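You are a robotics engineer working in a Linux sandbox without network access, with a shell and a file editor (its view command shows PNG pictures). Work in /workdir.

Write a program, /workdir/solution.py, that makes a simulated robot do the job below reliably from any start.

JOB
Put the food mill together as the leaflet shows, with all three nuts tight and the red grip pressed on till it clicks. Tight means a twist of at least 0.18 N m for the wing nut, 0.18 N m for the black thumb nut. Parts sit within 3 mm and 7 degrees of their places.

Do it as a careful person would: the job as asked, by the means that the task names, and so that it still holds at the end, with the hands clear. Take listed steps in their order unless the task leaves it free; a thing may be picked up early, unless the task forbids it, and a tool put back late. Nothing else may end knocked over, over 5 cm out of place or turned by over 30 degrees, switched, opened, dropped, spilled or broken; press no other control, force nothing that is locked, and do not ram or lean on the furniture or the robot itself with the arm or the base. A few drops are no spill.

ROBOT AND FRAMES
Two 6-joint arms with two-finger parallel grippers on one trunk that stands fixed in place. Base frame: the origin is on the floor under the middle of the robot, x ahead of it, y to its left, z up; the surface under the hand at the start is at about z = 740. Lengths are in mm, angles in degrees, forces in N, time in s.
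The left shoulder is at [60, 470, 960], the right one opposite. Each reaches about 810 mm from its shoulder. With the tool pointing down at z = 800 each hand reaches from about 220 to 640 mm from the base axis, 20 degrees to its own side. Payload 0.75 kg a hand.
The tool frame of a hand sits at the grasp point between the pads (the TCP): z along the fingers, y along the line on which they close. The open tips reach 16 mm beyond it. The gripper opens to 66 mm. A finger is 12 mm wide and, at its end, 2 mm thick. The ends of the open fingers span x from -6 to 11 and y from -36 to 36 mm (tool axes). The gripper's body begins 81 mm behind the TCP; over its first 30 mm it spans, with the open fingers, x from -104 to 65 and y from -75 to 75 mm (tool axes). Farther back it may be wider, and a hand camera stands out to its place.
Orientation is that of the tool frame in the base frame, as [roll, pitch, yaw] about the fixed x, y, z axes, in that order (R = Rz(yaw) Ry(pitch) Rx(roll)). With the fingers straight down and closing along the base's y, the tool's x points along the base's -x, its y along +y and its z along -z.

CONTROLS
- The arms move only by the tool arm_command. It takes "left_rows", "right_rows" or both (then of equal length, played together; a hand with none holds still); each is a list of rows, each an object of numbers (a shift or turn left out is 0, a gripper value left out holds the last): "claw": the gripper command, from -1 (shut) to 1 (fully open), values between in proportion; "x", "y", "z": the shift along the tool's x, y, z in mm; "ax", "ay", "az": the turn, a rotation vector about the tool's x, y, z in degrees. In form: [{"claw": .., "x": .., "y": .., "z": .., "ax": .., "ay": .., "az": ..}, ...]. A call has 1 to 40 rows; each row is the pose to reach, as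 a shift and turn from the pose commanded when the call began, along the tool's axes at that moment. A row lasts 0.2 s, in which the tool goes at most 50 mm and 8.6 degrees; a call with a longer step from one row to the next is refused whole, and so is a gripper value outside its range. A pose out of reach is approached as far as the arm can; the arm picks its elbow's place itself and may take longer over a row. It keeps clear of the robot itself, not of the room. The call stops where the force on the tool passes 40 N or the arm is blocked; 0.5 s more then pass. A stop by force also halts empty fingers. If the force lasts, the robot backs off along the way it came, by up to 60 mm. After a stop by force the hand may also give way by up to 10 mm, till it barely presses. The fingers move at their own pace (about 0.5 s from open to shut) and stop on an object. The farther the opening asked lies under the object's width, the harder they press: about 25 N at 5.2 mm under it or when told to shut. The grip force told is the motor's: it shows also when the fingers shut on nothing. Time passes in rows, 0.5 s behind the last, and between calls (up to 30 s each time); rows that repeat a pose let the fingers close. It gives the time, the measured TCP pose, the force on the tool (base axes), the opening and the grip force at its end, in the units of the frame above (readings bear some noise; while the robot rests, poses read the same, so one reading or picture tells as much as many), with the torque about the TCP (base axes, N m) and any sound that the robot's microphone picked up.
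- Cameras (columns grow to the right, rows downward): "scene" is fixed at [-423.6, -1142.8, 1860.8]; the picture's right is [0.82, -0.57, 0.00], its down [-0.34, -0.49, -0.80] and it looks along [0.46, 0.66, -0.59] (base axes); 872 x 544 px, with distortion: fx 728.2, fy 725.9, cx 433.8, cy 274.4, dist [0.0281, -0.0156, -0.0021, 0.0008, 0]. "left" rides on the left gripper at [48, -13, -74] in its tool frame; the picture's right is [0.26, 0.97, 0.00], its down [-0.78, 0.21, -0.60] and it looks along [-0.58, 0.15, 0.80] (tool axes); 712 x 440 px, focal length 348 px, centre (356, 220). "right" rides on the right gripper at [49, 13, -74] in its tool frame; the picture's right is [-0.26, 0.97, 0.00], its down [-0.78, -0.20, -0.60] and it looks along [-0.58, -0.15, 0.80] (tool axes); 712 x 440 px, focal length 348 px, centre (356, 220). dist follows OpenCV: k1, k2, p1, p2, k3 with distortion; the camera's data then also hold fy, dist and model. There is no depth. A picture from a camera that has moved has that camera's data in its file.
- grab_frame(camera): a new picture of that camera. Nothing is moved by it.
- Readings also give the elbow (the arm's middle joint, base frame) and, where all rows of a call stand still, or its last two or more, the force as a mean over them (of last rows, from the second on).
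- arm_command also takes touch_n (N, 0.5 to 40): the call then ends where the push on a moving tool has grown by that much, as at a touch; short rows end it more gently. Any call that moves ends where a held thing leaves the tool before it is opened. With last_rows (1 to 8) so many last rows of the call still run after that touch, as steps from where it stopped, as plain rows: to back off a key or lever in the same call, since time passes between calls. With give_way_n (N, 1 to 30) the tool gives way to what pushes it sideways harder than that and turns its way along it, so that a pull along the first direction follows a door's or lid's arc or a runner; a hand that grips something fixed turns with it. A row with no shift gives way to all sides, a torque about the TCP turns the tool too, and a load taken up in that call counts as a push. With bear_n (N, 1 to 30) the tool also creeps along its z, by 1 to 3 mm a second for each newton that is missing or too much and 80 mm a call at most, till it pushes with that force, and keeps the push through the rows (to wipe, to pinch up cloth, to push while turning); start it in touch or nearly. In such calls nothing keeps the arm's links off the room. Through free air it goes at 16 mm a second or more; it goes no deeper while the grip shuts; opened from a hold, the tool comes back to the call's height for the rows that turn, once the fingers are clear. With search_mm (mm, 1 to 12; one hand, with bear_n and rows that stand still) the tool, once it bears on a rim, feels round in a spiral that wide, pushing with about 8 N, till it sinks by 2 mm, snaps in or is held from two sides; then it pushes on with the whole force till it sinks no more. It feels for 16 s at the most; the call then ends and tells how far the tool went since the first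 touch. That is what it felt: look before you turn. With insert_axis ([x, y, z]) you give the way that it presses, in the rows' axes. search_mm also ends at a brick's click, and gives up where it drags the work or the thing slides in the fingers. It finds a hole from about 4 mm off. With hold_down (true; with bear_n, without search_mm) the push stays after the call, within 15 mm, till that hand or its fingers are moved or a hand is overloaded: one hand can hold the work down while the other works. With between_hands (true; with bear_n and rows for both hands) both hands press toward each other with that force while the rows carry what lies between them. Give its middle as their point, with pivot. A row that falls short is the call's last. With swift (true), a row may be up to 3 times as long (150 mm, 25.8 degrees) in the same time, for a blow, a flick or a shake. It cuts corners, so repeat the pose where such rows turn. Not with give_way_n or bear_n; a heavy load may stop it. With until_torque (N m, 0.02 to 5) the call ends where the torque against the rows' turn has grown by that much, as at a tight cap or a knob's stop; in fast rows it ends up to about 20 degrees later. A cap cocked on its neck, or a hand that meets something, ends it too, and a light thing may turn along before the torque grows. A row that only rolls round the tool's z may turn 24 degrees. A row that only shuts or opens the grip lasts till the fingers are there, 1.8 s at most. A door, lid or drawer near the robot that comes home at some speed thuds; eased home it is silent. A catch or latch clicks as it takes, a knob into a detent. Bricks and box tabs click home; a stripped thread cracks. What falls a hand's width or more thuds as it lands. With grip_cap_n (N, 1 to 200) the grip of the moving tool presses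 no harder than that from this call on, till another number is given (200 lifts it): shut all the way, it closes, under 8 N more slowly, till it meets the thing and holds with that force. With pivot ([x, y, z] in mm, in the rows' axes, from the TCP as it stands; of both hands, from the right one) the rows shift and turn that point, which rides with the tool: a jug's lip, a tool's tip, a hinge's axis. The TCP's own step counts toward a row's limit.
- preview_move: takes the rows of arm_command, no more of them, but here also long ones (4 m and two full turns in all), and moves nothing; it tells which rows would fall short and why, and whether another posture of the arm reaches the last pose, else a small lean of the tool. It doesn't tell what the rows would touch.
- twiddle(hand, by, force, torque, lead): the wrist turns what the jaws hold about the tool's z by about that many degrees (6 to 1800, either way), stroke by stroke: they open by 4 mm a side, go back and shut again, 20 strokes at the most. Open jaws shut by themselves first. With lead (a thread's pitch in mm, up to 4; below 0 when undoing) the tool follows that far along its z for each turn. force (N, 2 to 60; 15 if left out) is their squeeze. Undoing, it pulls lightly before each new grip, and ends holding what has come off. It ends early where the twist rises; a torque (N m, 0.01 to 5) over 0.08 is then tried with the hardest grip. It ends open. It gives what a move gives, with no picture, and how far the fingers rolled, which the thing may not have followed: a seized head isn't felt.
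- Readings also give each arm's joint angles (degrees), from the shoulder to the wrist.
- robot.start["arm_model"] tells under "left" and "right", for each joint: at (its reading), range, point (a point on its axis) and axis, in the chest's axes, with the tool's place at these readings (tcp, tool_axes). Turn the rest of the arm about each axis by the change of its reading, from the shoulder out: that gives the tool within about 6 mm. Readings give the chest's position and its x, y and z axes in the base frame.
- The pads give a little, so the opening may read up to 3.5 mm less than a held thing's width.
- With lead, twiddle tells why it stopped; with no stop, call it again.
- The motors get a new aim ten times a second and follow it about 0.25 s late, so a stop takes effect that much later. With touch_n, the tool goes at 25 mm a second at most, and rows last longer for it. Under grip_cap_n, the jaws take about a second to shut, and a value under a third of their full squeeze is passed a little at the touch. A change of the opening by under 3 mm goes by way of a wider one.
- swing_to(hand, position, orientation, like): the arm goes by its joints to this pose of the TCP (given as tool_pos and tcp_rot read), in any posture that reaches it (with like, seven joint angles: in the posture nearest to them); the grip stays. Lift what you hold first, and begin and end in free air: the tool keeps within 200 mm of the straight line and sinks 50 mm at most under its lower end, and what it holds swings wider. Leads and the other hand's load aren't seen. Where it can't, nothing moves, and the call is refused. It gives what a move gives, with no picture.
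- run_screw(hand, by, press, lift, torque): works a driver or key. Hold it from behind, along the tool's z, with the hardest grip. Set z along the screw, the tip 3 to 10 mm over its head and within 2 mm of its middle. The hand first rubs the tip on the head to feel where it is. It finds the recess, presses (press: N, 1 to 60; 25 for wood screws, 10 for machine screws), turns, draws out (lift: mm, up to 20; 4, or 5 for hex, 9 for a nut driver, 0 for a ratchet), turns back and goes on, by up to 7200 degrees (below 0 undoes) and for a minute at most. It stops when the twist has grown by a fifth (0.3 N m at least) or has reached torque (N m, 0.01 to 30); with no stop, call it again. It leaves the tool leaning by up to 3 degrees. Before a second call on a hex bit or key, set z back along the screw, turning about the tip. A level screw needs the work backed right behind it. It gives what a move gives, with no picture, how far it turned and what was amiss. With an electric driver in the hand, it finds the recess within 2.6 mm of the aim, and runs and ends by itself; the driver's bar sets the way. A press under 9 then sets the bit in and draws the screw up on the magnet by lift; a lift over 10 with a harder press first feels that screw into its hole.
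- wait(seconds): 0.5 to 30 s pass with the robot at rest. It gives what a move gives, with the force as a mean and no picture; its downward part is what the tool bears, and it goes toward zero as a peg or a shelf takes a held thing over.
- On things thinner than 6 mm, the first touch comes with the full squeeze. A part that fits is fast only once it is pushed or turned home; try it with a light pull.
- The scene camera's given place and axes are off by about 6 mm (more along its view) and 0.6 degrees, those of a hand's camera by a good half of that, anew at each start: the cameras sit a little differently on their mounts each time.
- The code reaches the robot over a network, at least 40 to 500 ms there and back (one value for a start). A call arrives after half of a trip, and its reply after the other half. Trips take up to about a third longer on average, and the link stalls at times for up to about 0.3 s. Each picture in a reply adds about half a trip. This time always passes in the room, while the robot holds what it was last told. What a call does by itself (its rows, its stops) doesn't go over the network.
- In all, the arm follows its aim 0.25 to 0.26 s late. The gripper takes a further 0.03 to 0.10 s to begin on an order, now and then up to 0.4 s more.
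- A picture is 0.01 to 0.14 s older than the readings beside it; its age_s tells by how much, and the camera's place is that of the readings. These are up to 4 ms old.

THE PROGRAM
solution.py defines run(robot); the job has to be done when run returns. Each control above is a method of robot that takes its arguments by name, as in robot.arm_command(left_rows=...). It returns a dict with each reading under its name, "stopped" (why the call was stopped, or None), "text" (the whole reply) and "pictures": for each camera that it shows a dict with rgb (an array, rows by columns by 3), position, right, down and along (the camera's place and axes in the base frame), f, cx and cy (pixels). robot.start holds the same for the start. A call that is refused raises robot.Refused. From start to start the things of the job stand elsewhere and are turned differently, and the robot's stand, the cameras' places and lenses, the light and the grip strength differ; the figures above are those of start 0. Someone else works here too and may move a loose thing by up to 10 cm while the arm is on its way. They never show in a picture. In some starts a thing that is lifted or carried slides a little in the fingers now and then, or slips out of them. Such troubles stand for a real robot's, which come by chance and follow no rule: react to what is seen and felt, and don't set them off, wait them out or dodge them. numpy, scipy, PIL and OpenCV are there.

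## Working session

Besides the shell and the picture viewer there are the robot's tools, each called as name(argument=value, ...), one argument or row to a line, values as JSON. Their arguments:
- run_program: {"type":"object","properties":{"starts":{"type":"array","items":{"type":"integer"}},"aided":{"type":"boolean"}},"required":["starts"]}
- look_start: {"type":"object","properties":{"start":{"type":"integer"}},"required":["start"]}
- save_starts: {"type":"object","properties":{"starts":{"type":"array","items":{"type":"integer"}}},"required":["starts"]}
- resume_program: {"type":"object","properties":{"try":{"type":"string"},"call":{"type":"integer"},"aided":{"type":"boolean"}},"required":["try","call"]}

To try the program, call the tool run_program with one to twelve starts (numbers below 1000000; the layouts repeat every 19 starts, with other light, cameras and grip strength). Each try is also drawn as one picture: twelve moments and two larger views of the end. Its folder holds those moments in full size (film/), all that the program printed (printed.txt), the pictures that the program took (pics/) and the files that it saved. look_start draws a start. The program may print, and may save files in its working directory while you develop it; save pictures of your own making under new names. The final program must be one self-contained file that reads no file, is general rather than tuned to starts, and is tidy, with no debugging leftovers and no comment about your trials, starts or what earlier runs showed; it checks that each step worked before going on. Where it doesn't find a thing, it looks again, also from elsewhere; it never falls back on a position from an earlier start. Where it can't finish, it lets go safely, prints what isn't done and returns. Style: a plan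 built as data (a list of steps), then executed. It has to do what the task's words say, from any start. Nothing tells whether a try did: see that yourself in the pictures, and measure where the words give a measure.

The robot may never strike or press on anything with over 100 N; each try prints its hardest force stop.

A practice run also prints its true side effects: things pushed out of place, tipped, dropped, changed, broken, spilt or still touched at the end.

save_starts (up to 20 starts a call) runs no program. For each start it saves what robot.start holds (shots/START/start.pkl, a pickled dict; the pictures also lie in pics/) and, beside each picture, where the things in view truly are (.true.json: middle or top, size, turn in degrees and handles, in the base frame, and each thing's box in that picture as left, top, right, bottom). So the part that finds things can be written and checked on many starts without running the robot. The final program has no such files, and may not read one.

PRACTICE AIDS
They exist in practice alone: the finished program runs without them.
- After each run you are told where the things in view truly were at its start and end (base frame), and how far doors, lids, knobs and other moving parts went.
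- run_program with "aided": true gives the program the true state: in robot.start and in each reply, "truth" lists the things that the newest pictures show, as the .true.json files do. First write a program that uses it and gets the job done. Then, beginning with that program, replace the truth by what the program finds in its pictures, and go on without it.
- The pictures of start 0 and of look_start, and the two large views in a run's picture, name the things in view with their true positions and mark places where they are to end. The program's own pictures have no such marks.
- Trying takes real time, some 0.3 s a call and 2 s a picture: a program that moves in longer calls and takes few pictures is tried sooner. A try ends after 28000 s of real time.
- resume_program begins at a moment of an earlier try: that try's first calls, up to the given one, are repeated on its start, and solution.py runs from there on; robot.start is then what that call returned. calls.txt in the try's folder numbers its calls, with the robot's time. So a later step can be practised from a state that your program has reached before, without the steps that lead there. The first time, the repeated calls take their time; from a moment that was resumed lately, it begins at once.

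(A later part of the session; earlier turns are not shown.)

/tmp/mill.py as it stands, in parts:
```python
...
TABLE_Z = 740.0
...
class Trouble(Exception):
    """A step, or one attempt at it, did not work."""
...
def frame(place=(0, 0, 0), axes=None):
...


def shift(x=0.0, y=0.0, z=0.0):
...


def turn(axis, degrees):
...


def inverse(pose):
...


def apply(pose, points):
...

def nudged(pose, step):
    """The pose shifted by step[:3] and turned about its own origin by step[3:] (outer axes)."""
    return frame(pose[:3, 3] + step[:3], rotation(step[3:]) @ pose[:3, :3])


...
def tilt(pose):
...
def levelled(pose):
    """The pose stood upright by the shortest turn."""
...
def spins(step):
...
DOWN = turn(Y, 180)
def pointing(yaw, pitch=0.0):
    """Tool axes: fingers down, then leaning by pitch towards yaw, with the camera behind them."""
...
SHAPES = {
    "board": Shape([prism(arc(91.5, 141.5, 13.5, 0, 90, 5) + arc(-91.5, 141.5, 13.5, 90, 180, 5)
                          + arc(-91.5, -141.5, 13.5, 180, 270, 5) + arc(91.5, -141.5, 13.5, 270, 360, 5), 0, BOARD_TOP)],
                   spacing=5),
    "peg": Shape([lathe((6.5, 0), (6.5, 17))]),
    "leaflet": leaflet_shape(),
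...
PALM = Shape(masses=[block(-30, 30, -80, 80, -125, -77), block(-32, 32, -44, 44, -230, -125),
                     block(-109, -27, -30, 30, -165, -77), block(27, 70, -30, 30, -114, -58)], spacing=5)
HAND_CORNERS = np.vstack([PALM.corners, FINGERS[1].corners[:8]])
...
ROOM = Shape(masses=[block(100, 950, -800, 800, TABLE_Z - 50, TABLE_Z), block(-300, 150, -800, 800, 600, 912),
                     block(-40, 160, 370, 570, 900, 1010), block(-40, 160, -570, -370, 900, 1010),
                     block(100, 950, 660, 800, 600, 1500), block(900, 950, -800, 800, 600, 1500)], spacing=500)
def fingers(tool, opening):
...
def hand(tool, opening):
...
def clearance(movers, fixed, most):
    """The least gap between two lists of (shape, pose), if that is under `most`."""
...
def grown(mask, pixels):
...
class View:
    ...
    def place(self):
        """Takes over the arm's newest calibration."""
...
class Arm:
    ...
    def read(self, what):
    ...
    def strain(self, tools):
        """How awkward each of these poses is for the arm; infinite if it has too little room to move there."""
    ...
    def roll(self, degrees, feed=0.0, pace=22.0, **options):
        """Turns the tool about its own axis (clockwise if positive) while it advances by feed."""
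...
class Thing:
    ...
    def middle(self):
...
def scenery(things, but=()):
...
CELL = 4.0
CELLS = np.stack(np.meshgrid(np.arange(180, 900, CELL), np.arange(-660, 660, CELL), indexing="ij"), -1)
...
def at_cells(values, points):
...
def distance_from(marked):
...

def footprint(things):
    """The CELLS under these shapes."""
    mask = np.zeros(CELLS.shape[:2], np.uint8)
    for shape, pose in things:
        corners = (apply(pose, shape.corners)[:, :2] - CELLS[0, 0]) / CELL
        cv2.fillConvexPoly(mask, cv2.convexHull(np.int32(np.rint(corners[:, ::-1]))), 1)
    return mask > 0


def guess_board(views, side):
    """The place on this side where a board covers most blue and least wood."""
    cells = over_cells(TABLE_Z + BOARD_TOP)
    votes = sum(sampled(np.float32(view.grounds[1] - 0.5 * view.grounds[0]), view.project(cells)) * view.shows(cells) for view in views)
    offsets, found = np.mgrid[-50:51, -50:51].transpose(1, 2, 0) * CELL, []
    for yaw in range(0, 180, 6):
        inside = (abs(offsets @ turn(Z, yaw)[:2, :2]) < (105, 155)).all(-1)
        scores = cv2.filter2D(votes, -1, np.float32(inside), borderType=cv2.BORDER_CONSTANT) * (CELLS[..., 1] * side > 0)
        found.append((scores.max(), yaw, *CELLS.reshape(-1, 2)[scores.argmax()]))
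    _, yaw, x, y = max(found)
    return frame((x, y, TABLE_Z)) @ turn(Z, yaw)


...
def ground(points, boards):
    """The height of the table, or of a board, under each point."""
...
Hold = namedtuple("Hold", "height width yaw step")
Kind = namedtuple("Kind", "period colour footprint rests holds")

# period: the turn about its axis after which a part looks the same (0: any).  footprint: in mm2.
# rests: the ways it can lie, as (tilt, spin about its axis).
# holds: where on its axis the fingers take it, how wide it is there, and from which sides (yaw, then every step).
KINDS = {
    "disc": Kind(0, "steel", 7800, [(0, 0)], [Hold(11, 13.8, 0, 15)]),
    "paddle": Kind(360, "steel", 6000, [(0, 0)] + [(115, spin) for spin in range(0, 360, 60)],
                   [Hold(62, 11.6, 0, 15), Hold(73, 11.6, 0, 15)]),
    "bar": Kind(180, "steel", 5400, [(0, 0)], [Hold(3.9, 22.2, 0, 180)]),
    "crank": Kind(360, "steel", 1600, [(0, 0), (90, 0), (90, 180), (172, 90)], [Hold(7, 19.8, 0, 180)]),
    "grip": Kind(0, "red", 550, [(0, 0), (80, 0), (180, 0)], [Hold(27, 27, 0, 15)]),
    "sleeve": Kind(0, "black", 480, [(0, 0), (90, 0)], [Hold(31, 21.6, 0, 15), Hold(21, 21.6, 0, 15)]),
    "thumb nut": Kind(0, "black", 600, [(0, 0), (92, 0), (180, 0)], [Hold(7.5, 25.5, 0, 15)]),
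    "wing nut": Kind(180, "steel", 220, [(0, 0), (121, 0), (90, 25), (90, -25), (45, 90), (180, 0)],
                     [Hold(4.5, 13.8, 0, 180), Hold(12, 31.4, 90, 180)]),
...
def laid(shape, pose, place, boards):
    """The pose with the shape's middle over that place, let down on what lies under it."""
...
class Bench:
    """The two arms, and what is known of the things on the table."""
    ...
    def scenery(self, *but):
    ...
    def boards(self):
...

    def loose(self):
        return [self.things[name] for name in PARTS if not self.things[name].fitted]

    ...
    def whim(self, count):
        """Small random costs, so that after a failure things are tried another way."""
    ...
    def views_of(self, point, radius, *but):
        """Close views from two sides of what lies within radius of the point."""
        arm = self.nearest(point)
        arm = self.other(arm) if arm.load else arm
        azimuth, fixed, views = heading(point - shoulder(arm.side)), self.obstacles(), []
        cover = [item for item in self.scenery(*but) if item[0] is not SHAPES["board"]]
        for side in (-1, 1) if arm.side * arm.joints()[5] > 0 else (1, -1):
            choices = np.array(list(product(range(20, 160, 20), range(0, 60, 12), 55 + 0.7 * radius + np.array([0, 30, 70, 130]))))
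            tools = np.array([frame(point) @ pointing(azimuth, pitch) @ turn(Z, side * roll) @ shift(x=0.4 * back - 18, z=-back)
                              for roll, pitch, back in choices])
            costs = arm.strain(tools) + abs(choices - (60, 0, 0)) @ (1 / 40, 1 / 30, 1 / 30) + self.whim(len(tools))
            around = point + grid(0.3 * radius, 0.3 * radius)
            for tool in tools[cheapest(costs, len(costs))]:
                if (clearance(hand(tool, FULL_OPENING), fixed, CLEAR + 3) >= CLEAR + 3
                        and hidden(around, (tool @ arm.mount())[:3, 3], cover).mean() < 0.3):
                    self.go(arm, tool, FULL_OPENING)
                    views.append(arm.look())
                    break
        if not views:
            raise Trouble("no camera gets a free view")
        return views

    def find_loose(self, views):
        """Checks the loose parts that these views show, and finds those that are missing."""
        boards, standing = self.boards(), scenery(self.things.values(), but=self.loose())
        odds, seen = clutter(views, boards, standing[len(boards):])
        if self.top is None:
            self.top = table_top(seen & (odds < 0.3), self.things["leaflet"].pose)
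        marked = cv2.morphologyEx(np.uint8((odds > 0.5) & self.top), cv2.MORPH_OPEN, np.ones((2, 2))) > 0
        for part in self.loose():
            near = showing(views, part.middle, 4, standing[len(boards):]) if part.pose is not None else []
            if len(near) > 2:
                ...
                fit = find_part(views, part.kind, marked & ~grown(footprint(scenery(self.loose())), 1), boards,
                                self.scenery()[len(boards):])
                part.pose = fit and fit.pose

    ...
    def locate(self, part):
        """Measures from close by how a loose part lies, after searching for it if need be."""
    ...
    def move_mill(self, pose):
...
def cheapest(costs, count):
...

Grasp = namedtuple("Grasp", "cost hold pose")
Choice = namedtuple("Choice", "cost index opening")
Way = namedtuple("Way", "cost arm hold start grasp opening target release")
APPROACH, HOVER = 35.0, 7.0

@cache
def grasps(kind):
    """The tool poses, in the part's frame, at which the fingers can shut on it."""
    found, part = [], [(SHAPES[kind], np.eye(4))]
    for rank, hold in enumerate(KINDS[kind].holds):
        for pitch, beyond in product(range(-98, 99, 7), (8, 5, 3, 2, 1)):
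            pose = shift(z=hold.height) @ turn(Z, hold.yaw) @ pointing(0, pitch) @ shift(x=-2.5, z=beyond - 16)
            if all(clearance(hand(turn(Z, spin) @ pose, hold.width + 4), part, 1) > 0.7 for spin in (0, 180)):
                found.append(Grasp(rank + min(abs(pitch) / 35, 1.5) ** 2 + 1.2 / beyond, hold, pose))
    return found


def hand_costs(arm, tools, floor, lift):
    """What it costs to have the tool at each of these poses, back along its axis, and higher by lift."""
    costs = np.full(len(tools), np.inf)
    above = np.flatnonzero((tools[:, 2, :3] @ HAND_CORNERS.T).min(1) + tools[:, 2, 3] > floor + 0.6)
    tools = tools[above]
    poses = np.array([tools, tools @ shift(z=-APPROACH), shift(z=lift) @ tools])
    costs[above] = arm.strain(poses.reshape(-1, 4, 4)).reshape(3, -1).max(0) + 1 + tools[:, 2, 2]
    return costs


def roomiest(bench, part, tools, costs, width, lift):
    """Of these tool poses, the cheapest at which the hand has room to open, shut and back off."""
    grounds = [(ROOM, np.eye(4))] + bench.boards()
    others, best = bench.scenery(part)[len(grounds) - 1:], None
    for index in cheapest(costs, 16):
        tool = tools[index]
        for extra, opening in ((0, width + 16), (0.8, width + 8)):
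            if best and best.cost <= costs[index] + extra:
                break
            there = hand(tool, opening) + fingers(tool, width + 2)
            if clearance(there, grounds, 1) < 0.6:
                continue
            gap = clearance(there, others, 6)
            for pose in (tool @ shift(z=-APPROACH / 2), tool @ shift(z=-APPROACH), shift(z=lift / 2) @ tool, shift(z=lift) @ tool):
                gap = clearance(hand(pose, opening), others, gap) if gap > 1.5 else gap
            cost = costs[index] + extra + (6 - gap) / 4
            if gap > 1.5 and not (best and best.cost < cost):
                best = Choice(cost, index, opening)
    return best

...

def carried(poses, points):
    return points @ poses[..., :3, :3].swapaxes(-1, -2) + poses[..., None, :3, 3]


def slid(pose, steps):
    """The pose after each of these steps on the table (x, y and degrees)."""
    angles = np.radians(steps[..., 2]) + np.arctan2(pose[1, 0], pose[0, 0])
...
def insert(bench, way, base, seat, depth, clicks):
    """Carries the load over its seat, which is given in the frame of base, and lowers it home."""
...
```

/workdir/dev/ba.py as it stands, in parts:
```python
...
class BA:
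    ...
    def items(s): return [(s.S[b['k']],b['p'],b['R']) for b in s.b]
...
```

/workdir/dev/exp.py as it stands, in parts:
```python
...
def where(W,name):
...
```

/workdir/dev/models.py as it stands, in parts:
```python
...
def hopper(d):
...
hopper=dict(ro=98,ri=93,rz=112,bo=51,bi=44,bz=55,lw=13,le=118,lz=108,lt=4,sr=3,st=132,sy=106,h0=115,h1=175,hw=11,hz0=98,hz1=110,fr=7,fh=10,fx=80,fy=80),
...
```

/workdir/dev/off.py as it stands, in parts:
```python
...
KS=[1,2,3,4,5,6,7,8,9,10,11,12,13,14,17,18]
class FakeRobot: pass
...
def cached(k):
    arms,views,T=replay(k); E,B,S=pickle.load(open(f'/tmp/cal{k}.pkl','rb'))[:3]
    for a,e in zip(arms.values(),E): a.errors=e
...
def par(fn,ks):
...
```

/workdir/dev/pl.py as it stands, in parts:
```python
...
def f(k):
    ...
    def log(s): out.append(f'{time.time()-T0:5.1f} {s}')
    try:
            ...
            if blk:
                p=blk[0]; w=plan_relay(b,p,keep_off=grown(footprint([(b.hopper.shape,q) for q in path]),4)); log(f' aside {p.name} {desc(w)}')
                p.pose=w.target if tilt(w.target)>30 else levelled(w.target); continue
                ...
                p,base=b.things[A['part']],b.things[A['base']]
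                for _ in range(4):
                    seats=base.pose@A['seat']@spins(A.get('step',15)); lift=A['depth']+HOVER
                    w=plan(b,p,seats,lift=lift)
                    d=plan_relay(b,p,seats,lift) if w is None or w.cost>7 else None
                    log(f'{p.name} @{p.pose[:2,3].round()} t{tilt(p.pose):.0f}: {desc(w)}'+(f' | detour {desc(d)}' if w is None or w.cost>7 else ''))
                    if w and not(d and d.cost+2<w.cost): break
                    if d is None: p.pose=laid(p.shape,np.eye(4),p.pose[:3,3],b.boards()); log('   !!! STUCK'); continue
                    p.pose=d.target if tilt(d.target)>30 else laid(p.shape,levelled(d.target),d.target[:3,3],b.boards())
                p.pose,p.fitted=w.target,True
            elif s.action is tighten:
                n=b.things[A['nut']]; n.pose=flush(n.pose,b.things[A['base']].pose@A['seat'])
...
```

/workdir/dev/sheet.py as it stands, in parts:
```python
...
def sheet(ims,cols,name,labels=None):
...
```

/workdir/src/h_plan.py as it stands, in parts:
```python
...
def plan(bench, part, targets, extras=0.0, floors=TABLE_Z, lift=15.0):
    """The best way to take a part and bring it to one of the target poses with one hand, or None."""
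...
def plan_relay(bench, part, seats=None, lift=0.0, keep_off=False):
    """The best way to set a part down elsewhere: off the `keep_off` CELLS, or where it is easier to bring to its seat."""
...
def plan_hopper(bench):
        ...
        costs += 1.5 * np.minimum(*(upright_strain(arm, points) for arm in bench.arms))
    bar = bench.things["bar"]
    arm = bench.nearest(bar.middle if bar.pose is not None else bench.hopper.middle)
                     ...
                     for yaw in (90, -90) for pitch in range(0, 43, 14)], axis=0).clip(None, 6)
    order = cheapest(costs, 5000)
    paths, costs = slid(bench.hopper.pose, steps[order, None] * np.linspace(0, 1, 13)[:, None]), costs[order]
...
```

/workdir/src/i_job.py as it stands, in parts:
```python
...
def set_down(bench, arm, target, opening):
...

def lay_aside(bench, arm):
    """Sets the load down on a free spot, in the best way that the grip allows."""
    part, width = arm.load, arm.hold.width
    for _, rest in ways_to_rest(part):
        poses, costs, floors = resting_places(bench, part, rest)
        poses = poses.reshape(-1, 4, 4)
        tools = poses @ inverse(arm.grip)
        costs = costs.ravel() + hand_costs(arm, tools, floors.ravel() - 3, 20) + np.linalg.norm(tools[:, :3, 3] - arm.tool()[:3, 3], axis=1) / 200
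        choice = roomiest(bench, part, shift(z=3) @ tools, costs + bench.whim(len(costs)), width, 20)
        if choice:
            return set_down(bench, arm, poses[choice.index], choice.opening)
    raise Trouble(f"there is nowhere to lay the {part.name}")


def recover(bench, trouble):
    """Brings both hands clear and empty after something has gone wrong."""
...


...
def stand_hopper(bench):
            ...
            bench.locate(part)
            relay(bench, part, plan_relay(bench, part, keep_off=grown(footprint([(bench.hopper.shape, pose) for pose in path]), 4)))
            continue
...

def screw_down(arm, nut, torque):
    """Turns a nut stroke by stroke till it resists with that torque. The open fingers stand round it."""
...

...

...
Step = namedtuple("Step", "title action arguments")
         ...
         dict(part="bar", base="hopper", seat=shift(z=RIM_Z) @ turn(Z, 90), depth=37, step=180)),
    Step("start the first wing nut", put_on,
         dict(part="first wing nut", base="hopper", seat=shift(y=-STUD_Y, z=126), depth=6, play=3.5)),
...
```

```bash
cd /workdir && python - <<'EOF'
p='src/h_plan.py'; s=open(p).read()
head=s[:s.index("@cache\ndef grasps")]
tail=s[s.index("FEET = "):]
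tail=tail.replace('''def carried(poses, points):
    return points @ poses[..., :3, :3].swapaxes(-1, -2) + poses[..., None, :3, 3]


''','')
mid='''@cache
def grasps(kind):
    """The tool poses, in the part's frame, at which the fingers can shut on it."""
    found, part = [], [(SHAPES[kind], np.eye(4))]
    for rank, hold in enumerate(KINDS[kind].holds):
        for pitch, beyond in product(range(-175, 176, 7), (8, 5, 3, 2, 1)):
            pose = shift(z=hold.height) @ turn(Z, hold.yaw) @ pointing(0, pitch) @ shift(x=-2.5, z=beyond - 16)
            if all(clearance(hand(turn(Z, spin) @ pose, hold.width + 4), part, 1) > 0.7 for spin in (0, 180)):
                found.append(Grasp(rank + min(abs(pitch) / 35, 1.5) ** 2 + 1.2 / beyond, hold, pitch, pose))
    return found


class Planner:
    """Works out how one part can be moved among the other things, as they stand now."""

    def __init__(self, bench, part):
        self.bench, self.part = bench, part
        self.grounds, self.others = [(ROOM, np.eye(4))] + bench.boards(), bench.uprights(part)
        self.floors, self.tops = cv2.erode(heights(bench.boards()), np.ones((3, 3))), heights(bench.scenery(part))

    def costs(self, arm, tools, lift=LIFT):
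        """What it roughly costs to have the tool at each of these poses, back along its axis, and higher by lift."""
        costs, corners = np.full(len(tools), np.inf), carried(tools, HAND_CORNERS)
        above = (corners[..., 2] > at_cells(self.floors, corners) + 0.6).all(1)
        if above.any():
            tools = tools[above]
            poses, palms = np.vstack([tools, tools @ shift(z=-APPROACH), shift(z=lift) @ tools]), carried(tools, PALM_POINTS)
            hemmed = (palms[..., 2] < at_cells(self.tops, palms) + 2).sum(1)
            costs[above] = arm.strain(poses).reshape(3, -1).max(0) + 1 + tools[:, 2, 2] + 2 * np.sqrt(hemmed)
        return costs

    def roomiest(self, tools, costs, width, lift=LIFT):
        """Of these tool poses, the cheapest at which the hand has room to open, shut and back off."""
        best = None
        for index, (extra, opening) in product(cheapest(costs, 12), ((0, width + 16), (0.8, width + 8))):
            tool, cost = tools[index], costs[index] + extra
            there = hand(tool, opening) + fingers(tool, width + 2)
            if best and best.cost <= cost or clearance(there, self.grounds, 1) < 0.6:
                continue
            gap = clearance(there, self.others, 6)
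            for part in (0.5, 1):
                for pose in (tool @ shift(z=-part * APPROACH), shift(z=part * lift) @ tool):
                    gap = clearance(hand(pose, opening), self.others, gap) if gap > 1.5 else gap
            if gap > 1.5 and not (best and best.cost < cost + (6 - gap) / 4):
                best = Choice(cost + (6 - gap) / 4, index, opening)
        return best

    def carry(self, pose, targets, extras=0.0, lift=LIFT):
        """The best way to take the part from that pose and bring it to one of the targets with one hand, or None."""
        part, rough, best = self.part, [], None
        starts = [pose] + [pose @ shift(z=2 * part.shape.middle[2]) @ DOWN] * (part.kind in ("sleeve", "bar"))
        for arm, start, grasp in product(self.bench.arms, starts, grasps(part.kind)):
            takes = spins(grasp.hold.step) @ grasp.pose
            costs = grasp.cost + self.costs(arm, start @ takes) + self.bench.whim(len(takes))
            if np.isfinite(costs.min()):
                bound = costs.min() + (self.costs(arm, targets @ takes[costs.argmin()], lift) + extras).min()
                rough.append((bound, arm, start, grasp.hold, takes, costs))
        for bound, arm, start, hold, takes, costs in sorted(rough, key=lambda entry: entry[0]):
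            if bound > (best.cost - 0.5 if best else 60):
                break
            take = self.roomiest(start @ takes, costs, hold.width)
            if take:
                tools = targets @ takes[take.index]
                put = self.roomiest(tools, self.costs(arm, tools, lift) + extras, hold.width, lift)
                if put and not (best and best.cost < take.cost + put.cost):
                    best = Way(take.cost + put.cost, arm, hold, start, takes[take.index], take.opening,
                               targets[put.index], put.opening)
        return best

    def resting_places(self, rest, keep_off=False):
        """Poses, by spot and heading, in which the part may be set down; and what each costs."""
        shape, on_board = self.part.shape, footprint(self.bench.boards())
        level = np.maximum(distance_from(on_board), distance_from(~on_board))
        room = distance_from(~self.bench.top | keep_off | footprint(self.others))
        poses = SPOTS[:, None] @ spins(30) @ shift(*-apply(rest, shape.middle)[:2], -apply(rest, shape.corners)[:, 2].min()) @ rest
        poses[..., 2, 3] += at_cells(self.floors, SPOTS[:, None, :3, 3])
        points = carried(poses, shape.cloud[::len(shape.cloud) // 60 + 1])
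        free = at_cells(room, points).min(-1)
        return poses, np.where((at_cells(level, points).min(-1) > 10) & (free > 16), (50 - free).clip(0) / 20, np.inf)

    def onward_costs(self, seats, lift):
        """Roughly what it would cost to bring the part to its seat from each upright resting place."""
        poses, costs = self.resting_places(np.eye(4))
        best, usable = np.full(costs.shape, 15.0), np.isfinite(costs).any(1)
        deepest = {(grasp.hold, grasp.pitch): grasp for grasp in grasps(self.part.kind)[::-1]
                   if apply(grasp.pose, HAND_CORNERS)[:, 2].min() > 0.7}
        for arm, grasp in product(self.bench.arms, deepest.values()):
            end = self.costs(arm, seats @ grasp.pose, lift).min()
            if np.isfinite(end):
                costs = grasp.cost + end + self.costs(arm, poses[usable].reshape(-1, 4, 4) @ grasp.pose).reshape(-1, 12)
                turned = [np.roll(costs, places, 1) for places in range(0, 12, max(grasp.hold.step // 30, 1))]
                best[usable] = np.min([best[usable], *turned], axis=0)
        return best

    def relay(self, seats=None, lift=LIFT, keep_off=False):
        """The best way to set the part down elsewhere: off the `keep_off` CELLS, or where it is easier to bring to its seat."""
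        part, options = self.part, []
        onward = 0.0 if seats is None else self.onward_costs(seats, lift)
        for extra, rest in ways_to_rest(part):
            if options and min(option.cost for option in options) < extra + 8:
                break
            poses, costs = self.resting_places(rest, keep_off)
            ahead = onward + 0 * costs.clip(0, 1) if tilt(rest) < 40 else 8 + 2 * costs + tilt(rest) / 15
            away = np.linalg.norm(poses[..., :2, 3] - part.pose[:2, 3], axis=-1)
            poses, ahead, costs = poses.reshape(-1, 4, 4), ahead.ravel(), (extra + costs + ahead + away / 400).ravel()
            for _ in range(5):
                good = cheapest(costs + self.bench.random.uniform(0, 4, len(costs)), 500)
                way = self.carry(part.pose, poses[good], costs[good]) if len(good) else None
                if way is None or seats is None:
                    options += [way] * (way is not None)
                    break
                distances = np.linalg.norm(poses - way.target, axis=(1, 2))
                lying = way.target if tilt(rest) > 40 else laid(part.shape, levelled(way.target), way.target[:3, 3], self.bench.boards())
                following = self.carry(lying, seats, lift=lift)
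                options.append(way._replace(cost=way.cost - ahead[distances.argmin()] + (following.cost if following else 20 + tilt(lying) / 15)))
                if following:
                    break
                costs[distances < 30] = np.inf
        return min(options, key=lambda option: option.cost, default=None)


def ways_to_rest(part):
    """How a part may be set down, and at what cost: upright, so that it tips upright, or in another way."""
    yield 0, np.eye(4)
    for slant in range(12, KINDS[part.kind].tips_up + 1, 12):
        yield 1 + slant / 12, turn(X, slant)
    for slant, spin in KINDS[part.kind].rests[1:]:
        if slant < tilt(part.pose if part.pose is not None else DOWN) + 15:
            yield 5, turn(X, slant) @ turn(Z, spin)


'''
head=head.replace('"cost hold pose"','"cost hold pitch pose"').replace("APPROACH, HOVER = 35.0, 7.0","""APPROACH, LIFT, HOVER = 35.0, 15.0, 7.0
PALM_POINTS = PALM.cloud[PALM.cloud[:, 2] > -80][::2]
SPOTS = np.array([frame((x, y, 0)) for x, y in product(range(275, 640, 25), range(-525, 526, 25))])""")
open(p,'w').write(head+mid+tail)

p='src/a_geometry.py'; s=open(p).read()
s=s.replace('''def nudged(pose, step):''','''def carried(poses, points):
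    """The points, placed by each of a stack of poses."""
    return points @ poses[..., :3, :3].swapaxes(-1, -2) + poses[..., None, :3, 3]


def nudged(pose, step):''')
open(p,'w').write(s)

p='src/e_survey.py'; s=open(p).read()
old=s[s.index("def footprint(things):"):s.index("def guess_board")]
new='''def painted(bodies, values):
    """Over the CELLS: the value of the last of these convex bodies that stands over each."""
    image = np.zeros(CELLS.shape[:2], np.float32)
    for corners, value in zip(bodies, values):
        cv2.fillConvexPoly(image, cv2.convexHull(np.int32(np.rint((corners[:, 1::-1] - CELLS[0, 0, ::-1]) / CELL))), value)
    return image


def footprint(things):
    return painted([apply(pose, shape.corners) for shape, pose in things], [1] * len(things)) > 0


def heights(things):
    solids = sorted((apply(pose, solid.corners) for shape, pose in things for solid in shape.solids), key=lambda c: c[:, 2].max())
    return painted(solids, [corners[:, 2].max() for corners in solids]).clip(TABLE_Z)


'''
open(p,'w').write(s.replace(old,new))

p='src/f_parts.py'; s=open(p).read()
s=s.replace('"period colour footprint rests holds"','"period colour footprint tips_up rests holds"')
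s=s.replace('# rests: the ways it can lie','# tips_up: from how far over it falls back upright.  rests: the ways it can lie')
s=s.replace('"steel", 7800,','"steel", 7800, 12,').replace('"steel", 6000,','"steel", 6000, 24,').replace('"steel", 5400,','"steel", 5400, 24,')
s=s.replace('"steel", 1600,','"steel", 1600, 24,').replace('"red", 550,','"red", 550, 12,').replace('"black", 480,','"black", 480, 12,').replace('"black", 600,','"black", 600, 36,').replace('"steel", 220,','"steel", 220, 36,')
s=s.replace("[Hold(7, 19.8, 0, 180)]),","\n                  [Hold(7, 19.8, 0, 180), Hold(12.5, 19.8, 90, 180)]),").replace("(172, 90)], \n","(172, 90)],\n")
open(p,'w').write(s)

p='src/g_bench.py'; s=open(p).read()
s=s.replace('''    def loose(self):''','''    def uprights(self, *but):
        return scenery((thing for thing in self.things.values() if thing.kind != "board"), but)

    def loose(self):''')
s=s.replace("cover = [item for item in self.scenery(*but) if item[0] is not SHAPES[\"board\"]]","cover = self.uprights(*but)")
s=s.replace("boards, standing = self.boards(), scenery(self.things.values(), but=self.loose())","boards, standing = self.boards(), self.uprights(*self.loose())")
s=s.replace("standing[len(boards):]","standing").replace("""boards,
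                                self.scenery()[len(boards):])""","boards, self.uprights())")
open(p,'w').write(s)
EOF
cat > dev/mock.py <<'EOF'
from off import *
import mill
def make(k):
    arms,views,T,B=cached(k)
    st=pickle.load(open(f'/workdir/data/survey{k}.pkl','rb'))[0]
    rb=FakeRobot(); rb.start=st; b=Bench(rb)
    for a in b.arms: a.errors=arms[a.name].errors
    for n,p in zip(('left board','right board','hopper','leaflet'),B): b.things[n].pose=p
    t0=time.time(); b.find_loose(views)
    print(k,round(time.time()-t0),[(t.name[:6],None if t.pose is None else round(tilt(t.pose))) for t in b.loose() if t.pose is None or tilt(t.pose)>6],flush=True)
    pickle.dump((b.top,{n:t.pose for n,t in b.things.items()},[a.errors for a in b.arms],st),open(f'/workdir/data/cache/mock{k}.pkl','wb'))
def bench(k):
    top,poses,E,st=pickle.load(open(f'/workdir/data/cache/mock{k}.pkl','rb'))
    rb=FakeRobot(); rb.start=st; b=Bench(rb); b.top=top
    for n,p in poses.items(): b.things[n].pose=p
    for a,e in zip(b.arms,E): a.errors=e
    return b
if __name__=='__main__': par(make,KS)
EOF
sed -i "s#/tmp/cal#/workdir/data/cache/cal#" dev/off.py; cd dev; export OMP_NUM_THREADS=1 OPENBLAS_NUM_THREADS=1; time python mock.py; python -c "
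from load import *
print(len(PALM_POINTS),len(HAND_CORNERS),{k:len(grasps(k)) for k in KINDS})"
```

```text
46 40 {'disc': 89, 'paddle': 327, 'bar': 127, 'crank': 249, 'grip': 255, 'sleeve': 510, 'thumb nut': 255, 'wing nut': 510}multiprocessing.pool.RemoteTraceback: 
"""
Traceback (most recent call last):
  File "/workdir/dev/mock.py", line 9, in make
    t0=time.time(); b.find_loose(views)
                    ~~~~~~~~~~~~^^^^^^^
  File "/tmp/mill.py", line 1282, in find_loose
    fit = find_part(views, part.kind, marked & ~grown(footprint(scenery(self.loose())), 1), boards, self.uprights())
  File "/tmp/mill.py", line 1136, in find_part
    fit = fit_part(views, kind, cells, boards, others)
  File "/tmp/mill.py", line 1119, in fit_part
    found = scan(views[:3], shape, lies(kind, place, boards), np.c_[places - place[:2], 0 * places[:, 0]], step, None, others)
                                   ~~~~^^^^^^^^^^^^^^^^^^^^^
  File "/tmp/mill.py", line 1081, in lies
    shape, (period, _, _, rests, _) = SHAPES[kind], KINDS[kind]
           ^^^^^^^^^^^^^^^^^^^^^^^^
ValueError: too many values to unpack (expected 5)
"""

The above exception was the direct cause of the following exception:

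Traceback (most recent call last):
  File "/workdir/dev/mock.py", line 18, in <module>
    if __name__=='__main__': par(make,KS)
                             ~~~^^^^^^^^^
  File "/workdir/dev/off.py", line 21, in par
    with mp.get_context('fork').Pool(2) as p: return p.map(fn,ks,1)
                                                     ~~~~~^^^^^^^^^
ValueError: too many values to unpack (expected 5)

real	0m21.971s
user	0m23.263s
sys	0m1.235s
```

```bash
cd /workdir && python - <<'EOF'
p='src/f_parts.py'; s=open(p).read()
s=s.replace("shape, (period, _, _, rests, _) = SHAPES[kind], KINDS[kind]","shape, period, rests = SHAPES[kind], KINDS[kind].period, KINDS[kind].rests")
open(p,'w').write(s)
p='src/i_job.py'; s=open(p).read()
old=s[s.index("def lay_aside"):s.index("def recover")]
new='''def lay_aside(bench, arm):
    """Sets the load down on a free spot, in the best way that the grip allows."""
    planner = Planner(bench, arm.load)
    for _, rest in ways_to_rest(arm.load):
        poses, costs = planner.resting_places(rest)
        poses = poses.reshape(-1, 4, 4)
        tools = shift(z=3) @ poses @ inverse(arm.grip)
        costs = costs.ravel() + planner.costs(arm, tools) + np.linalg.norm(tools[:, :3, 3] - arm.tool()[:3, 3], axis=1) / 200
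        choice = planner.roomiest(tools, costs + bench.whim(len(costs)), arm.hold.width)
        if choice:
            return set_down(bench, arm, poses[choice.index], choice.opening)
    raise Trouble(f"there is nowhere to lay the {arm.load.name}")


'''
s=s.replace(old,new)
s=s.replace("relay(bench, part, plan_relay(bench, part, keep_off=grown(footprint([(bench.hopper.shape, pose) for pose in path]), 4)))",
 "swept = grown(footprint([(bench.hopper.shape, pose) for pose in path]), 4)\n            relay(bench, part, Planner(bench, part).relay(keep_off=swept))")
s=s.replace('''    for _ in range(4):
        bench.locate(part)
        seats = base.pose @ seat @ spins(step)
        way = plan(bench, part, seats, lift=depth + HOVER)
        detour = plan_relay(bench, part, seats, depth + HOVER) if way is None or way.cost > 7 else None
''','''    for _ in range(5):
        bench.locate(part)
        planner, seats = Planner(bench, part), base.pose @ seat @ spins(step)
        way = planner.carry(part.pose, seats, lift=depth + HOVER)
        detour = planner.relay(seats, depth + HOVER) if way is None or way.cost > 7 else None
''')
s=s.replace('''def screw_down(''','''def pair_nuts(bench, nuts, seats):
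    """Settles which of two like nuts goes on which stud."""
    def cost(nut, seat):
        way = nut.pose is not None and Planner(bench, nut).carry(nut.pose, bench.hopper.pose @ seat @ spins(15))
        return way.cost if way else 12 + (nut.pose is not None and tilt(nut.pose) > 60 and cost_of_reach(nut, seat))

    first, second = (bench.things[name] for name in nuts)
    if sum(map(cost, (second, first), seats)) < sum(map(cost, (first, second), seats)):
        first.pose, second.pose = second.pose, first.pose


def screw_down(''').replace("way.cost if way else 12 + (nut.pose is not None and tilt(nut.pose) > 60 and cost_of_reach(nut, seat))","way.cost if way else 12")
s=s.replace('''    Step("start the first wing nut"''','''    Step("choose a stud for each wing nut", pair_nuts,
         dict(nuts=("first wing nut", "second wing nut"), seats=(shift(y=-STUD_Y, z=126), shift(y=STUD_Y, z=126)))),
    Step("start the first wing nut"''')
open(p,'w').write(s)

p='src/h_plan.py'; s=open(p).read()
old=s[s.index('    bar = bench.things["bar"]'):s.index("    order = cheapest(costs, 5000)")]
new='''    for name, points, yaws in (("bar", [(0, 0, 160)], (90, -90)), ("disc", [(0, 0, 130)], range(0, 360, 30)),
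                               ("first wing nut", [(0, STUD_Y, 140), (0, -STUD_Y, 140)], ())):
        pass
'''
open(p,'w').write(s)

p='dev/pl.py'; s=open(p).read()
s=s.replace("plan_relay(b,p,keep_off=","Planner(b,p).relay(keep_off=").replace("w=plan(b,p,seats,lift=lift)","P=Planner(b,p); w=P.carry(p.pose,seats,lift=lift)").replace("plan_relay(b,p,seats,lift)","P.relay(seats,lift)")
s=s.replace("            elif s.action is tighten:","            elif s.action is pair_nuts: pair_nuts(b,**A)\n            elif s.action is tighten:")
s=s.replace("if d is None: p.pose=laid(p.shape,np.eye(4),p.pose[:3,3],b.boards()); log('   !!! STUCK'); continue","if d is None: raise Trouble('STUCK')").replace("tilt(d.target)>30","tilt(d.target)>40")
open(p,'w').write(s)
EOF
cd dev; export OMP_NUM_THREADS=1 OPENBLAS_NUM_THREADS=1; time python mock.py;  time python pl.py > /tmp/pl.txt; grep -E "==|aside|STUCK|FAIL|detour|turn . [1-9]|c[5-9]\.|Error" /tmp/pl.txt | cut -c1-170
```

```text
2 22 [('second', 125)]
1 28 [('sleeve', 90), ('second', 48)]
3 29 [('bar', 7)]
4 28 [('paddle', 22), ('crank', 11), ('thumb ', 34)]
5 15 [('grip', 80)]
6 34 [('disc', 11), ('first ', 126)]
7 26 [('bar', 12), ('thumb ', 30)]
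8 21 [('paddle', 14), ('bar', 7), ('crank', 10)]
9 21 [('crank', 8)]
11 18 []
10 32 [('crank', 16)]
12 18 [('crank', 27)]
13 14 [('disc', 12), ('paddle', 11)]
17 17 [('second', 125)]
14 28 [('crank', 11), ('second', 47)]
18 27 [('paddle', 12)]
== 1
== 2
  4.6 sleeve @[597.  78.] t0: l c5.4 h31 tilt49->49 o38/38 to[418.  55.] t0
 12.9 first wing nut @[430. -95.] t125: None | detour None
 12.9 FAIL Trouble('STUCK')
== 3
  2.5  aside first wing nut l c2.5 h4 tilt22->21 o30/30 to[575. 250.] t0
== 4
  3.5 bar @[ 519. -229.] t3: r c5.8 h4 tilt42->42 o30/38 to[440. 125.] t0
  6.1 first wing nut @[ 602. -130.] t1: None | detour r c4.2 h4 tilt22->21 o30/30 to[350. -25.] t0
== 5
  3.0 first wing nut @[ 659. -197.] t2: r c5.0 h12 tilt36->35 o47/47 to[433. -61.] t0
== 7
  5.4 second wing nut @[ 636. -201.] t1: r c5.8 h12 tilt50->49 o47/47 to[400. 173.] t0
== 6
 10.7 first wing nut @[ 297. -154.] t126: None | detour None
 10.7 FAIL Trouble('STUCK')
== 8
== 9
== 10
  3.8  aside sleeve r c0.8 h31 tilt8->7 o38/38 to[ 425. -225.] t0
== 12
  5.6 second wing nut @[ 589. -191.] t1: None | detour r c8.5 h12 tilt15->14 o47/47 to[375. -75.] t0
  5.8 second wing nut @[375. -75.] t0: l c5.7 h12 tilt35->35 o47/47 to[385. 242.] t0
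 11.3 crank @[441.  -1.] t27: None | detour None
 11.3 FAIL Trouble('STUCK')
== 11
 19.4 second wing nut @[296. -33.] t0: None | detour None
 19.4 FAIL Trouble('STUCK')
== 13
== 14
  6.5 second wing nut @[555. -67.] t47: None | detour None
  6.5 FAIL Trouble('STUCK')
== 18
== 17
  8.6 second wing nut @[511. -85.] t125: None | detour r c37.9 h12 tilt22->26 o47/47 to[ 546. -131.] t121
 13.2 second wing nut @[ 546. -131.] t121: None | detour r c37.2 h12 tilt12->12 o47/47 to[ 544. -154.] t121
 16.3 second wing nut @[ 544. -154.] t121: None | detour r c37.0 h12 tilt12->12 o47/47 to[ 546. -156.] t121
 20.4 second wing nut @[ 546. -156.] t121: None | detour r c37.0 h12 tilt12->12 o47/47 to[ 543. -150.] t121
 20.4 FAIL Traceback (most recent call last):
AttributeError: 'NoneType' object has no attribute 'target'
real	3m26.315s
user	4m33.417s
sys	0m2.997s

real	1m24.921s
user	2m1.224s
sys	0m2.539s
```

```bash
cd /workdir && cd dev && export OMP_NUM_THREADS=1 OPENBLAS_NUM_THREADS=1 && cat > top.py <<'EOF'
from mock import *
def topview(b,extra=(),s=1.0):
    im=np.full((int(620*s),int(1200*s),3),255,np.uint8)
    def px(P): return np.int32(np.c_[(600-P[:,1])*s,(820-P[:,0])*s])
    im[:]=230
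    for i,(sh,p) in enumerate(b.scenery()+list(extra)):
        for so in sh.solids: cv2.polylines(im,[cv2.convexHull(px(apply(p,so.corners)))],True,(0,0,0) if i<len(b.scenery()) else (255,0,0),1)
    return im
if __name__=='__main__':
    ims=[]; ks=[int(a) for a in sys.argv[1:]]
    for k in ks: ims.append(topview(bench(k),s=.75))
    sheet(ims,2,'/tmp/a.png',ks)
EOF
python top.py 2 6 12 11 14 17; grep -E "==|hopper at" /tmp/pl.txt | paste - - | cut -c1-60
```

```text
== 1	  2.6 hopper at [413.  46.] 4
== 2	  1.6 hopper at [418.  55.] 178
== 3	  4.4 hopper at [417.  61.] -0
== 4	  1.7 hopper at [440. 125.] 151
== 5	  0.6 hopper at [433.  45.] -0
== 7	  2.1 hopper at [402.  67.] 1
== 6	  1.9 hopper at [404. -42.] -175
== 8	  1.9 hopper at [420. -43.] 10
== 9	  1.3 hopper at [409.  50.] 2
== 10	  5.5 hopper at [415.  55.] -2
== 12	  1.3 hopper at [381. 136.] -2
== 11	  1.8 hopper at [415.  72.] -50
== 13	  1.4 hopper at [415.  54.] -5
== 14	  1.3 hopper at [388.  73.] 0
== 18	  1.1 hopper at [455.  69.] 139
== 17	  1.4 hopper at [415.  51.] 0
```

View /tmp/a.png

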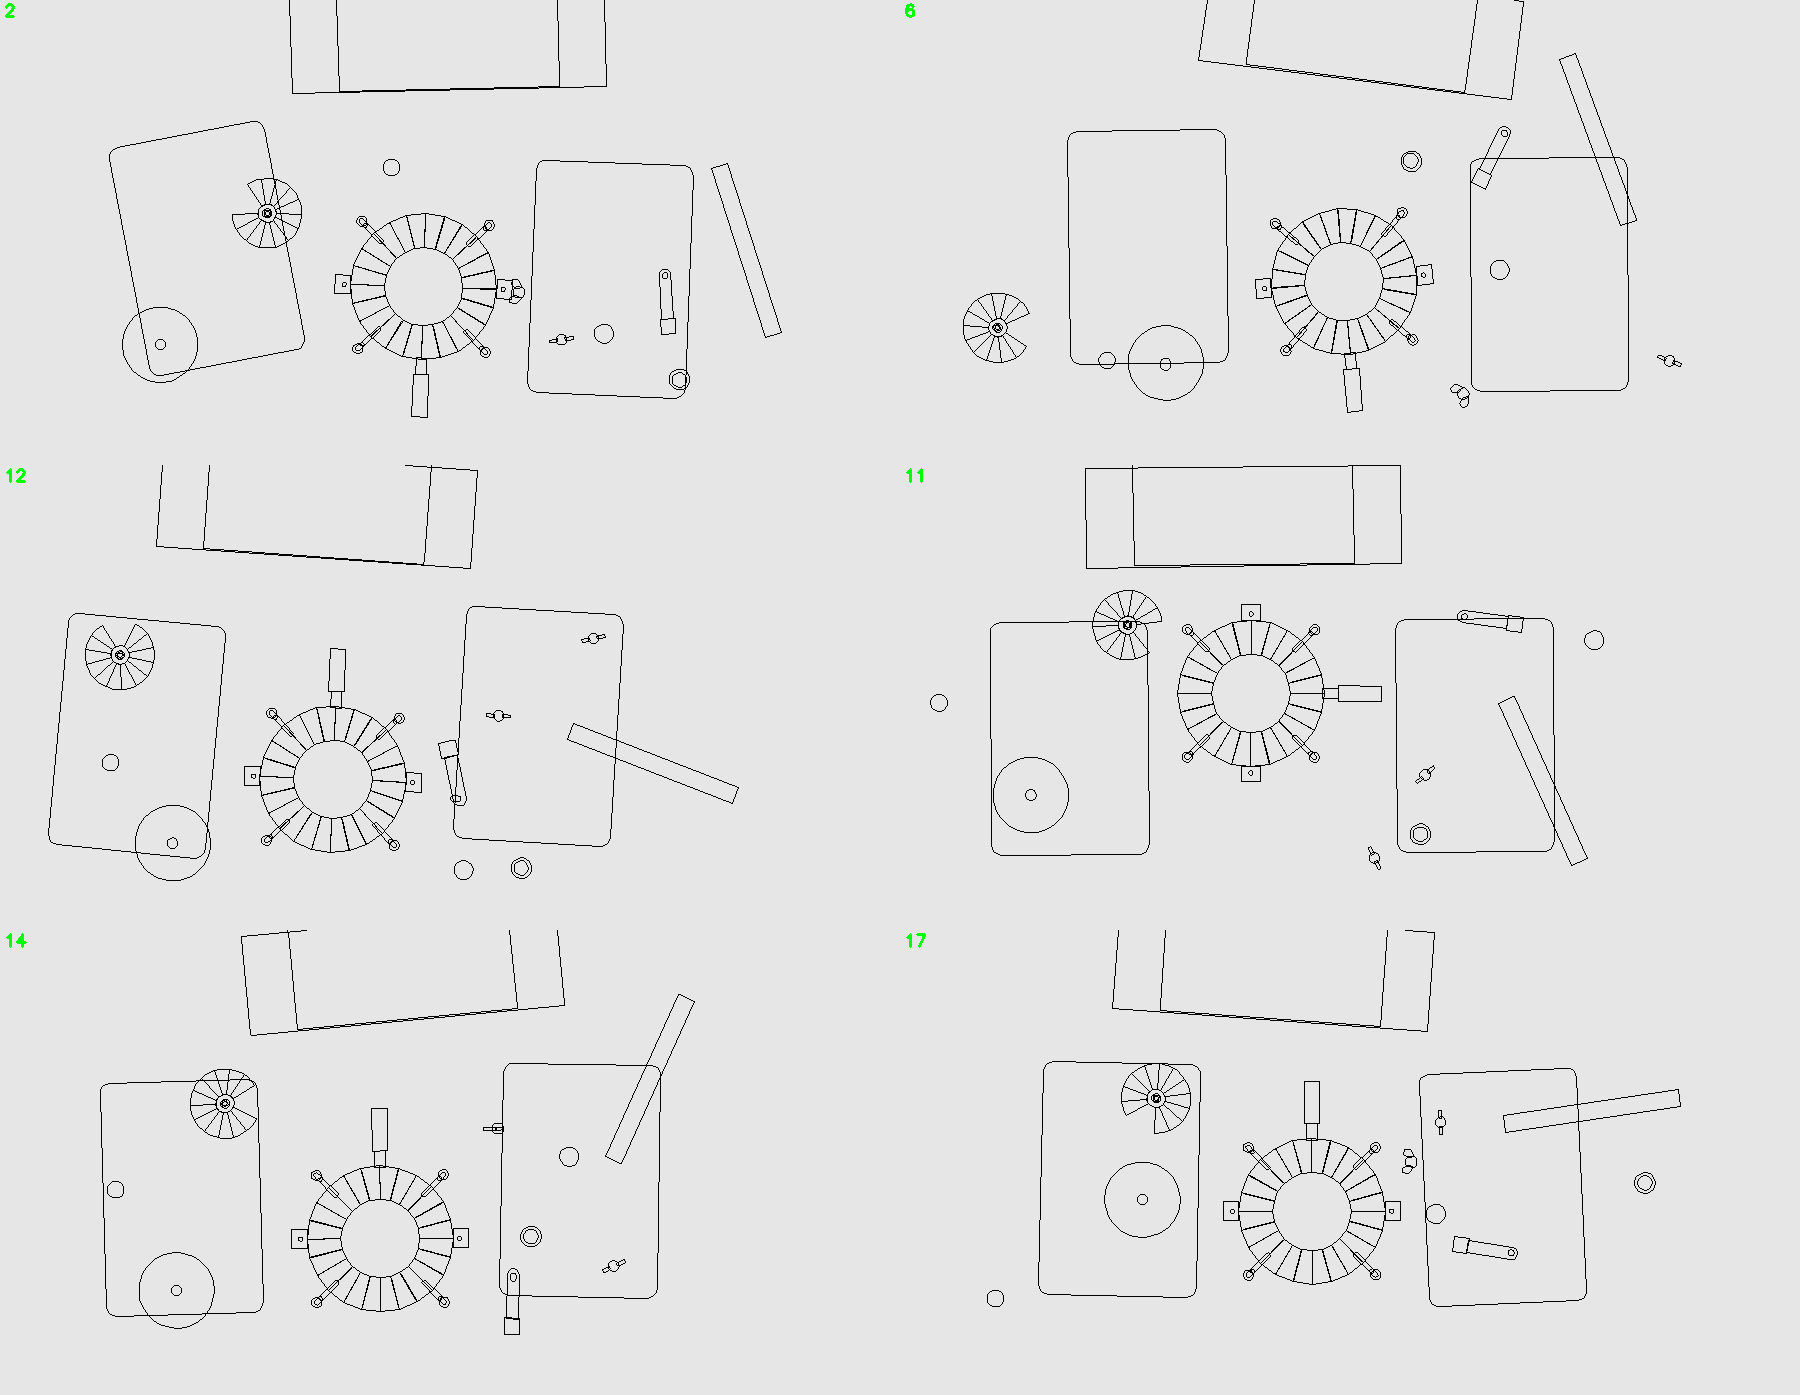

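```bash
cd /workdir/dev && export OMP_NUM_THREADS=1 OPENBLAS_NUM_THREADS=1 && cat > /tmp/t.py <<'EOF'
import sys; sys.path.insert(0,'/workdir/dev')
from pl import *
for k,name,H in ((2,'second wing nut',(418,55,178)),(6,'first wing nut',(404,-42,-175)),(17,'second wing nut',(415,51,0)),(14,'second wing nut',(388,73,0)),(12,'crank',(381,136,-2))):
    b=bench(k); b.move_mill(frame((*H[:2],740))@turn(Z,H[2])); p=b.things[name]; P=Planner(b,p)
    pts=apply(p.pose,p.shape.cloud); print('==',k,'axis',p.pose[:3,2].round(2),'x',p.pose[:3,0].round(2),'low',(pts[:,2]-ground(pts,b.boards())).min().round(1))
    rows={}
    for g in grasps(p.kind):
        for sp in (0,180):
            t=p.pose@turn(Z,sp)@g.pose
            if tilt(t@DOWN)>55: continue
            c=P.costs(b.arms[1],t[None])[0]; there=hand(t,g.hold.width+8)+fingers(t,g.hold.width+2)
            r=(round(tilt(t@DOWN)),round(c,1),round(clearance(there,P.grounds,9),1),round(clearance(there,P.others,9),1))
            key=(g.hold.height,g.pitch,sp)
            if key not in rows or r[2]>rows[key][2]: rows[key]=r
    print('; '.join(f"h{k[0]:.0f} p{k[1]} s{k[2]} t{r[0]} c{r[1]} g{r[2]} o{r[3]}" for k,r in rows.items() if k[1]%14==0))
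EOF
python /tmp/t.py
```

```text
== 2 axis [ 0.11  0.82 -0.57] x [-0.99  0.13 -0.  ] low 0.1
h12 p-168 s0 t43 cinf g-5.8 o-2.9; h12 p-154 s0 t29 c3.8 g1.2 o0.7; h12 p-140 s0 t15 c5.2 g2.4 o-19.2; h12 p-126 s0 t1 c7.2 g3.1 o-20.8; h12 p-112 s0 t13 c9.1 g2.2 o-22.5; h12 p-98 s0 t27 cinf g1.3 o-24.0; h12 p-84 s0 t41 cinf g0.5 o-22.9; h12 p-70 s0 t55 cinf g-8.5 o-23.6; h12 p70 s180 t55 cinf g-23.8 o-23.9; h12 p84 s180 t41 cinf g0.5 o-22.0; h12 p98 s180 t27 cinf g1.5 o-22.6; h12 p112 s180 t13 c7.9 g2.6 o-23.7; h12 p126 s180 t1 c5.7 g3.0 o-14.2; h12 p140 s180 t15 c4.1 g2.0 o-12.2; h12 p154 s180 t29 c0.2 g1.1 o-4.2; h12 p168 s180 t43 cinf g0.3 o3.3
== 6 axis [-0.41  0.7  -0.59] x [-0.86 -0.52 -0.01] low -0.1
h4 p-168 s180 t55 cinf g-5.3 o9; h4 p168 s0 t55 cinf g-5.3 o4.4; h12 p-168 s0 t42 cinf g-3.2 o3.5; h12 p-154 s0 t28 c2.2 g1.2 o-3.5; h12 p-140 s0 t14 c2.1 g2.4 o-14.4; h12 p-126 s0 t1 c2.2 g3.0 o-15.2; h12 p-112 s0 t14 c5.2 g2.0 o-19.5; h12 p-98 s0 t28 c4.9 g1.1 o-23.1; h12 p-84 s0 t42 cinf g0.2 o-20.7; h12 p84 s180 t42 cinf g-2.2 o-19.4; h12 p98 s180 t28 c6.1 g1.2 o-28.4; h12 p112 s180 t14 c5.7 g2.4 o-29.6; h12 p126 s180 t1 c5.7 g3.0 o-15.2; h12 p140 s180 t14 c4.6 g2.0 o-15.2; h12 p154 s180 t28 c3.8 g1.1 o-6.8; h12 p168 s180 t42 cinf g0.2 o2.8
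== 17 axis [ 0.06  0.81 -0.58] x [-1.    0.07 -0.01] low 0.2
h12 p-168 s0 t43 cinf g-4.3 o0.0; h12 p-154 s0 t29 c0.3 g1.4 o5.4; h12 p-140 s0 t15 c0.4 g2.6 o2.8; h12 p-126 s0 t1 cinf g3.2 o-3.7; h12 p-112 s0 t13 cinf g2.3 o-18.8; h12 p-98 s0 t27 cinf g1.4 o-22.9; h12 p-84 s0 t41 cinf g0.5 o-21.3; h12 p84 s180 t41 cinf g-0.1 o-21.9; h12 p98 s180 t27 cinf g1.5 o-29.4; h12 p112 s180 t13 cinf g2.7 o-23.1; h12 p126 s180 t1 cinf g3.2 o-14.5; h12 p140 s180 t15 c0.3 g2.2 o2.2; h12 p154 s180 t29 c0.2 g1.3 o9; h12 p168 s180 t43 cinf g0.4 o2.1
== 14 axis [-0.01  0.74  0.68] x [ 0.   -0.68  0.74] low 0.9
h4 p-98 s0 t51 cinf g-17.8 o-20.0; h4 p-84 s0 t37 c1.9 g-0.7 o0.5; h4 p-70 s0 t23 cinf g0.1 o9; h4 p-56 s0 t9 cinf g0.7 o9; h4 p-42 s0 t5 cinf g0.9 o9; h4 p-28 s0 t19 cinf g2.0 o9; h4 p-14 s0 t33 cinf g3.2 o-1.8; h4 p0 s0 t47 cinf g4.1 o-17.5; h4 p0 s180 t47 cinf g-9.8 o-20.8; h4 p14 s180 t33 cinf g2.7 o-27.1; h4 p28 s180 t19 cinf g1.6 o-25.5; h4 p42 s180 t5 cinf g0.9 o4.8; h4 p56 s180 t9 cinf g0.7 o9; h4 p70 s180 t23 cinf g0.3 o9; h4 p84 s180 t37 c2.0 g-0.4 o2.6; h4 p98 s180 t51 cinf g-3.4 o-4.7; h12 p-28 s0 t53 cinf g-2.4 o-0.9; h12 p-28 s180 t53 cinf g-2.5 o-29.1; h12 p-14 s0 t49 cinf g-1.7 o-1.2; h12 p-14 s180 t49 cinf g-1.7 o-29.2; h12 p0 s0 t47 cinf g-0.8 o-22.4; h12 p0 s180 t47 cinf g-0.8 o-29.8; h12 p14 s0 t49 cinf g-1.7 o-21.3; h12 p14 s180 t49 cinf g-1.7 o-18.0; h12 p28 s0 t53 cinf g-2.5 o-28.2; h12 p28 s180 t53 cinf g-2.4 o-18.0
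== 12 axis [0.02 0.46 0.89] x [-0.97 -0.2   0.12] low -0.2
h7 p-56 s0 t53 cinf g-19.6 o-19.6; h7 p-42 s0 t42 c10.0 g1.7 o-22.9; h7 p-42 s180 t55 cinf g-24.2 o-11.7; h7 p-28 s0 t32 cinf g2.6 o-23.9; h7 p-28 s180 t43 cinf g1.5 o-19.4; h7 p-14 s0 t27 cinf g3.7 o-22.9; h7 p-14 s180 t34 cinf g2.5 o-20.7; h7 p0 s0 t27 cinf g3.6 o-23.8; h7 p0 s180 t27 cinf g3.6 o-23.8; h7 p14 s0 t34 cinf g2.5 o-23.3; h7 p14 s180 t27 cinf g3.7 o-21.6; h7 p28 s0 t43 cinf g1.5 o-17.6; h7 p28 s180 t32 cinf g2.6 o-23.9; h7 p42 s0 t55 cinf g-4.6 o-11.9; h7 p42 s180 t42 cinf g1.7 o-22.9; h7 p56 s180 t53 cinf g-3.5 o-22.4; h12 p-28 s0 t7 cinf g8.3 o-15.9; h12 p-28 s180 t55 cinf g-22.6 o-28.0; h12 p-14 s0 t14 cinf g9 o-21.2; h12 p-14 s180 t41 cinf g9 o-22.9; h12 p0 s0 t27 cinf g9 o-20.5; h12 p0 s180 t27 cinf g9 o-21.6; h12 p14 s0 t41 cinf g9 o-21.9; h12 p14 s180 t14 cinf g8.7 o-14.3; h12 p28 s0 t55 cinf g1.4 o-21.2; h12 p28 s180 t7 cinf g8.0 o-4.7
```

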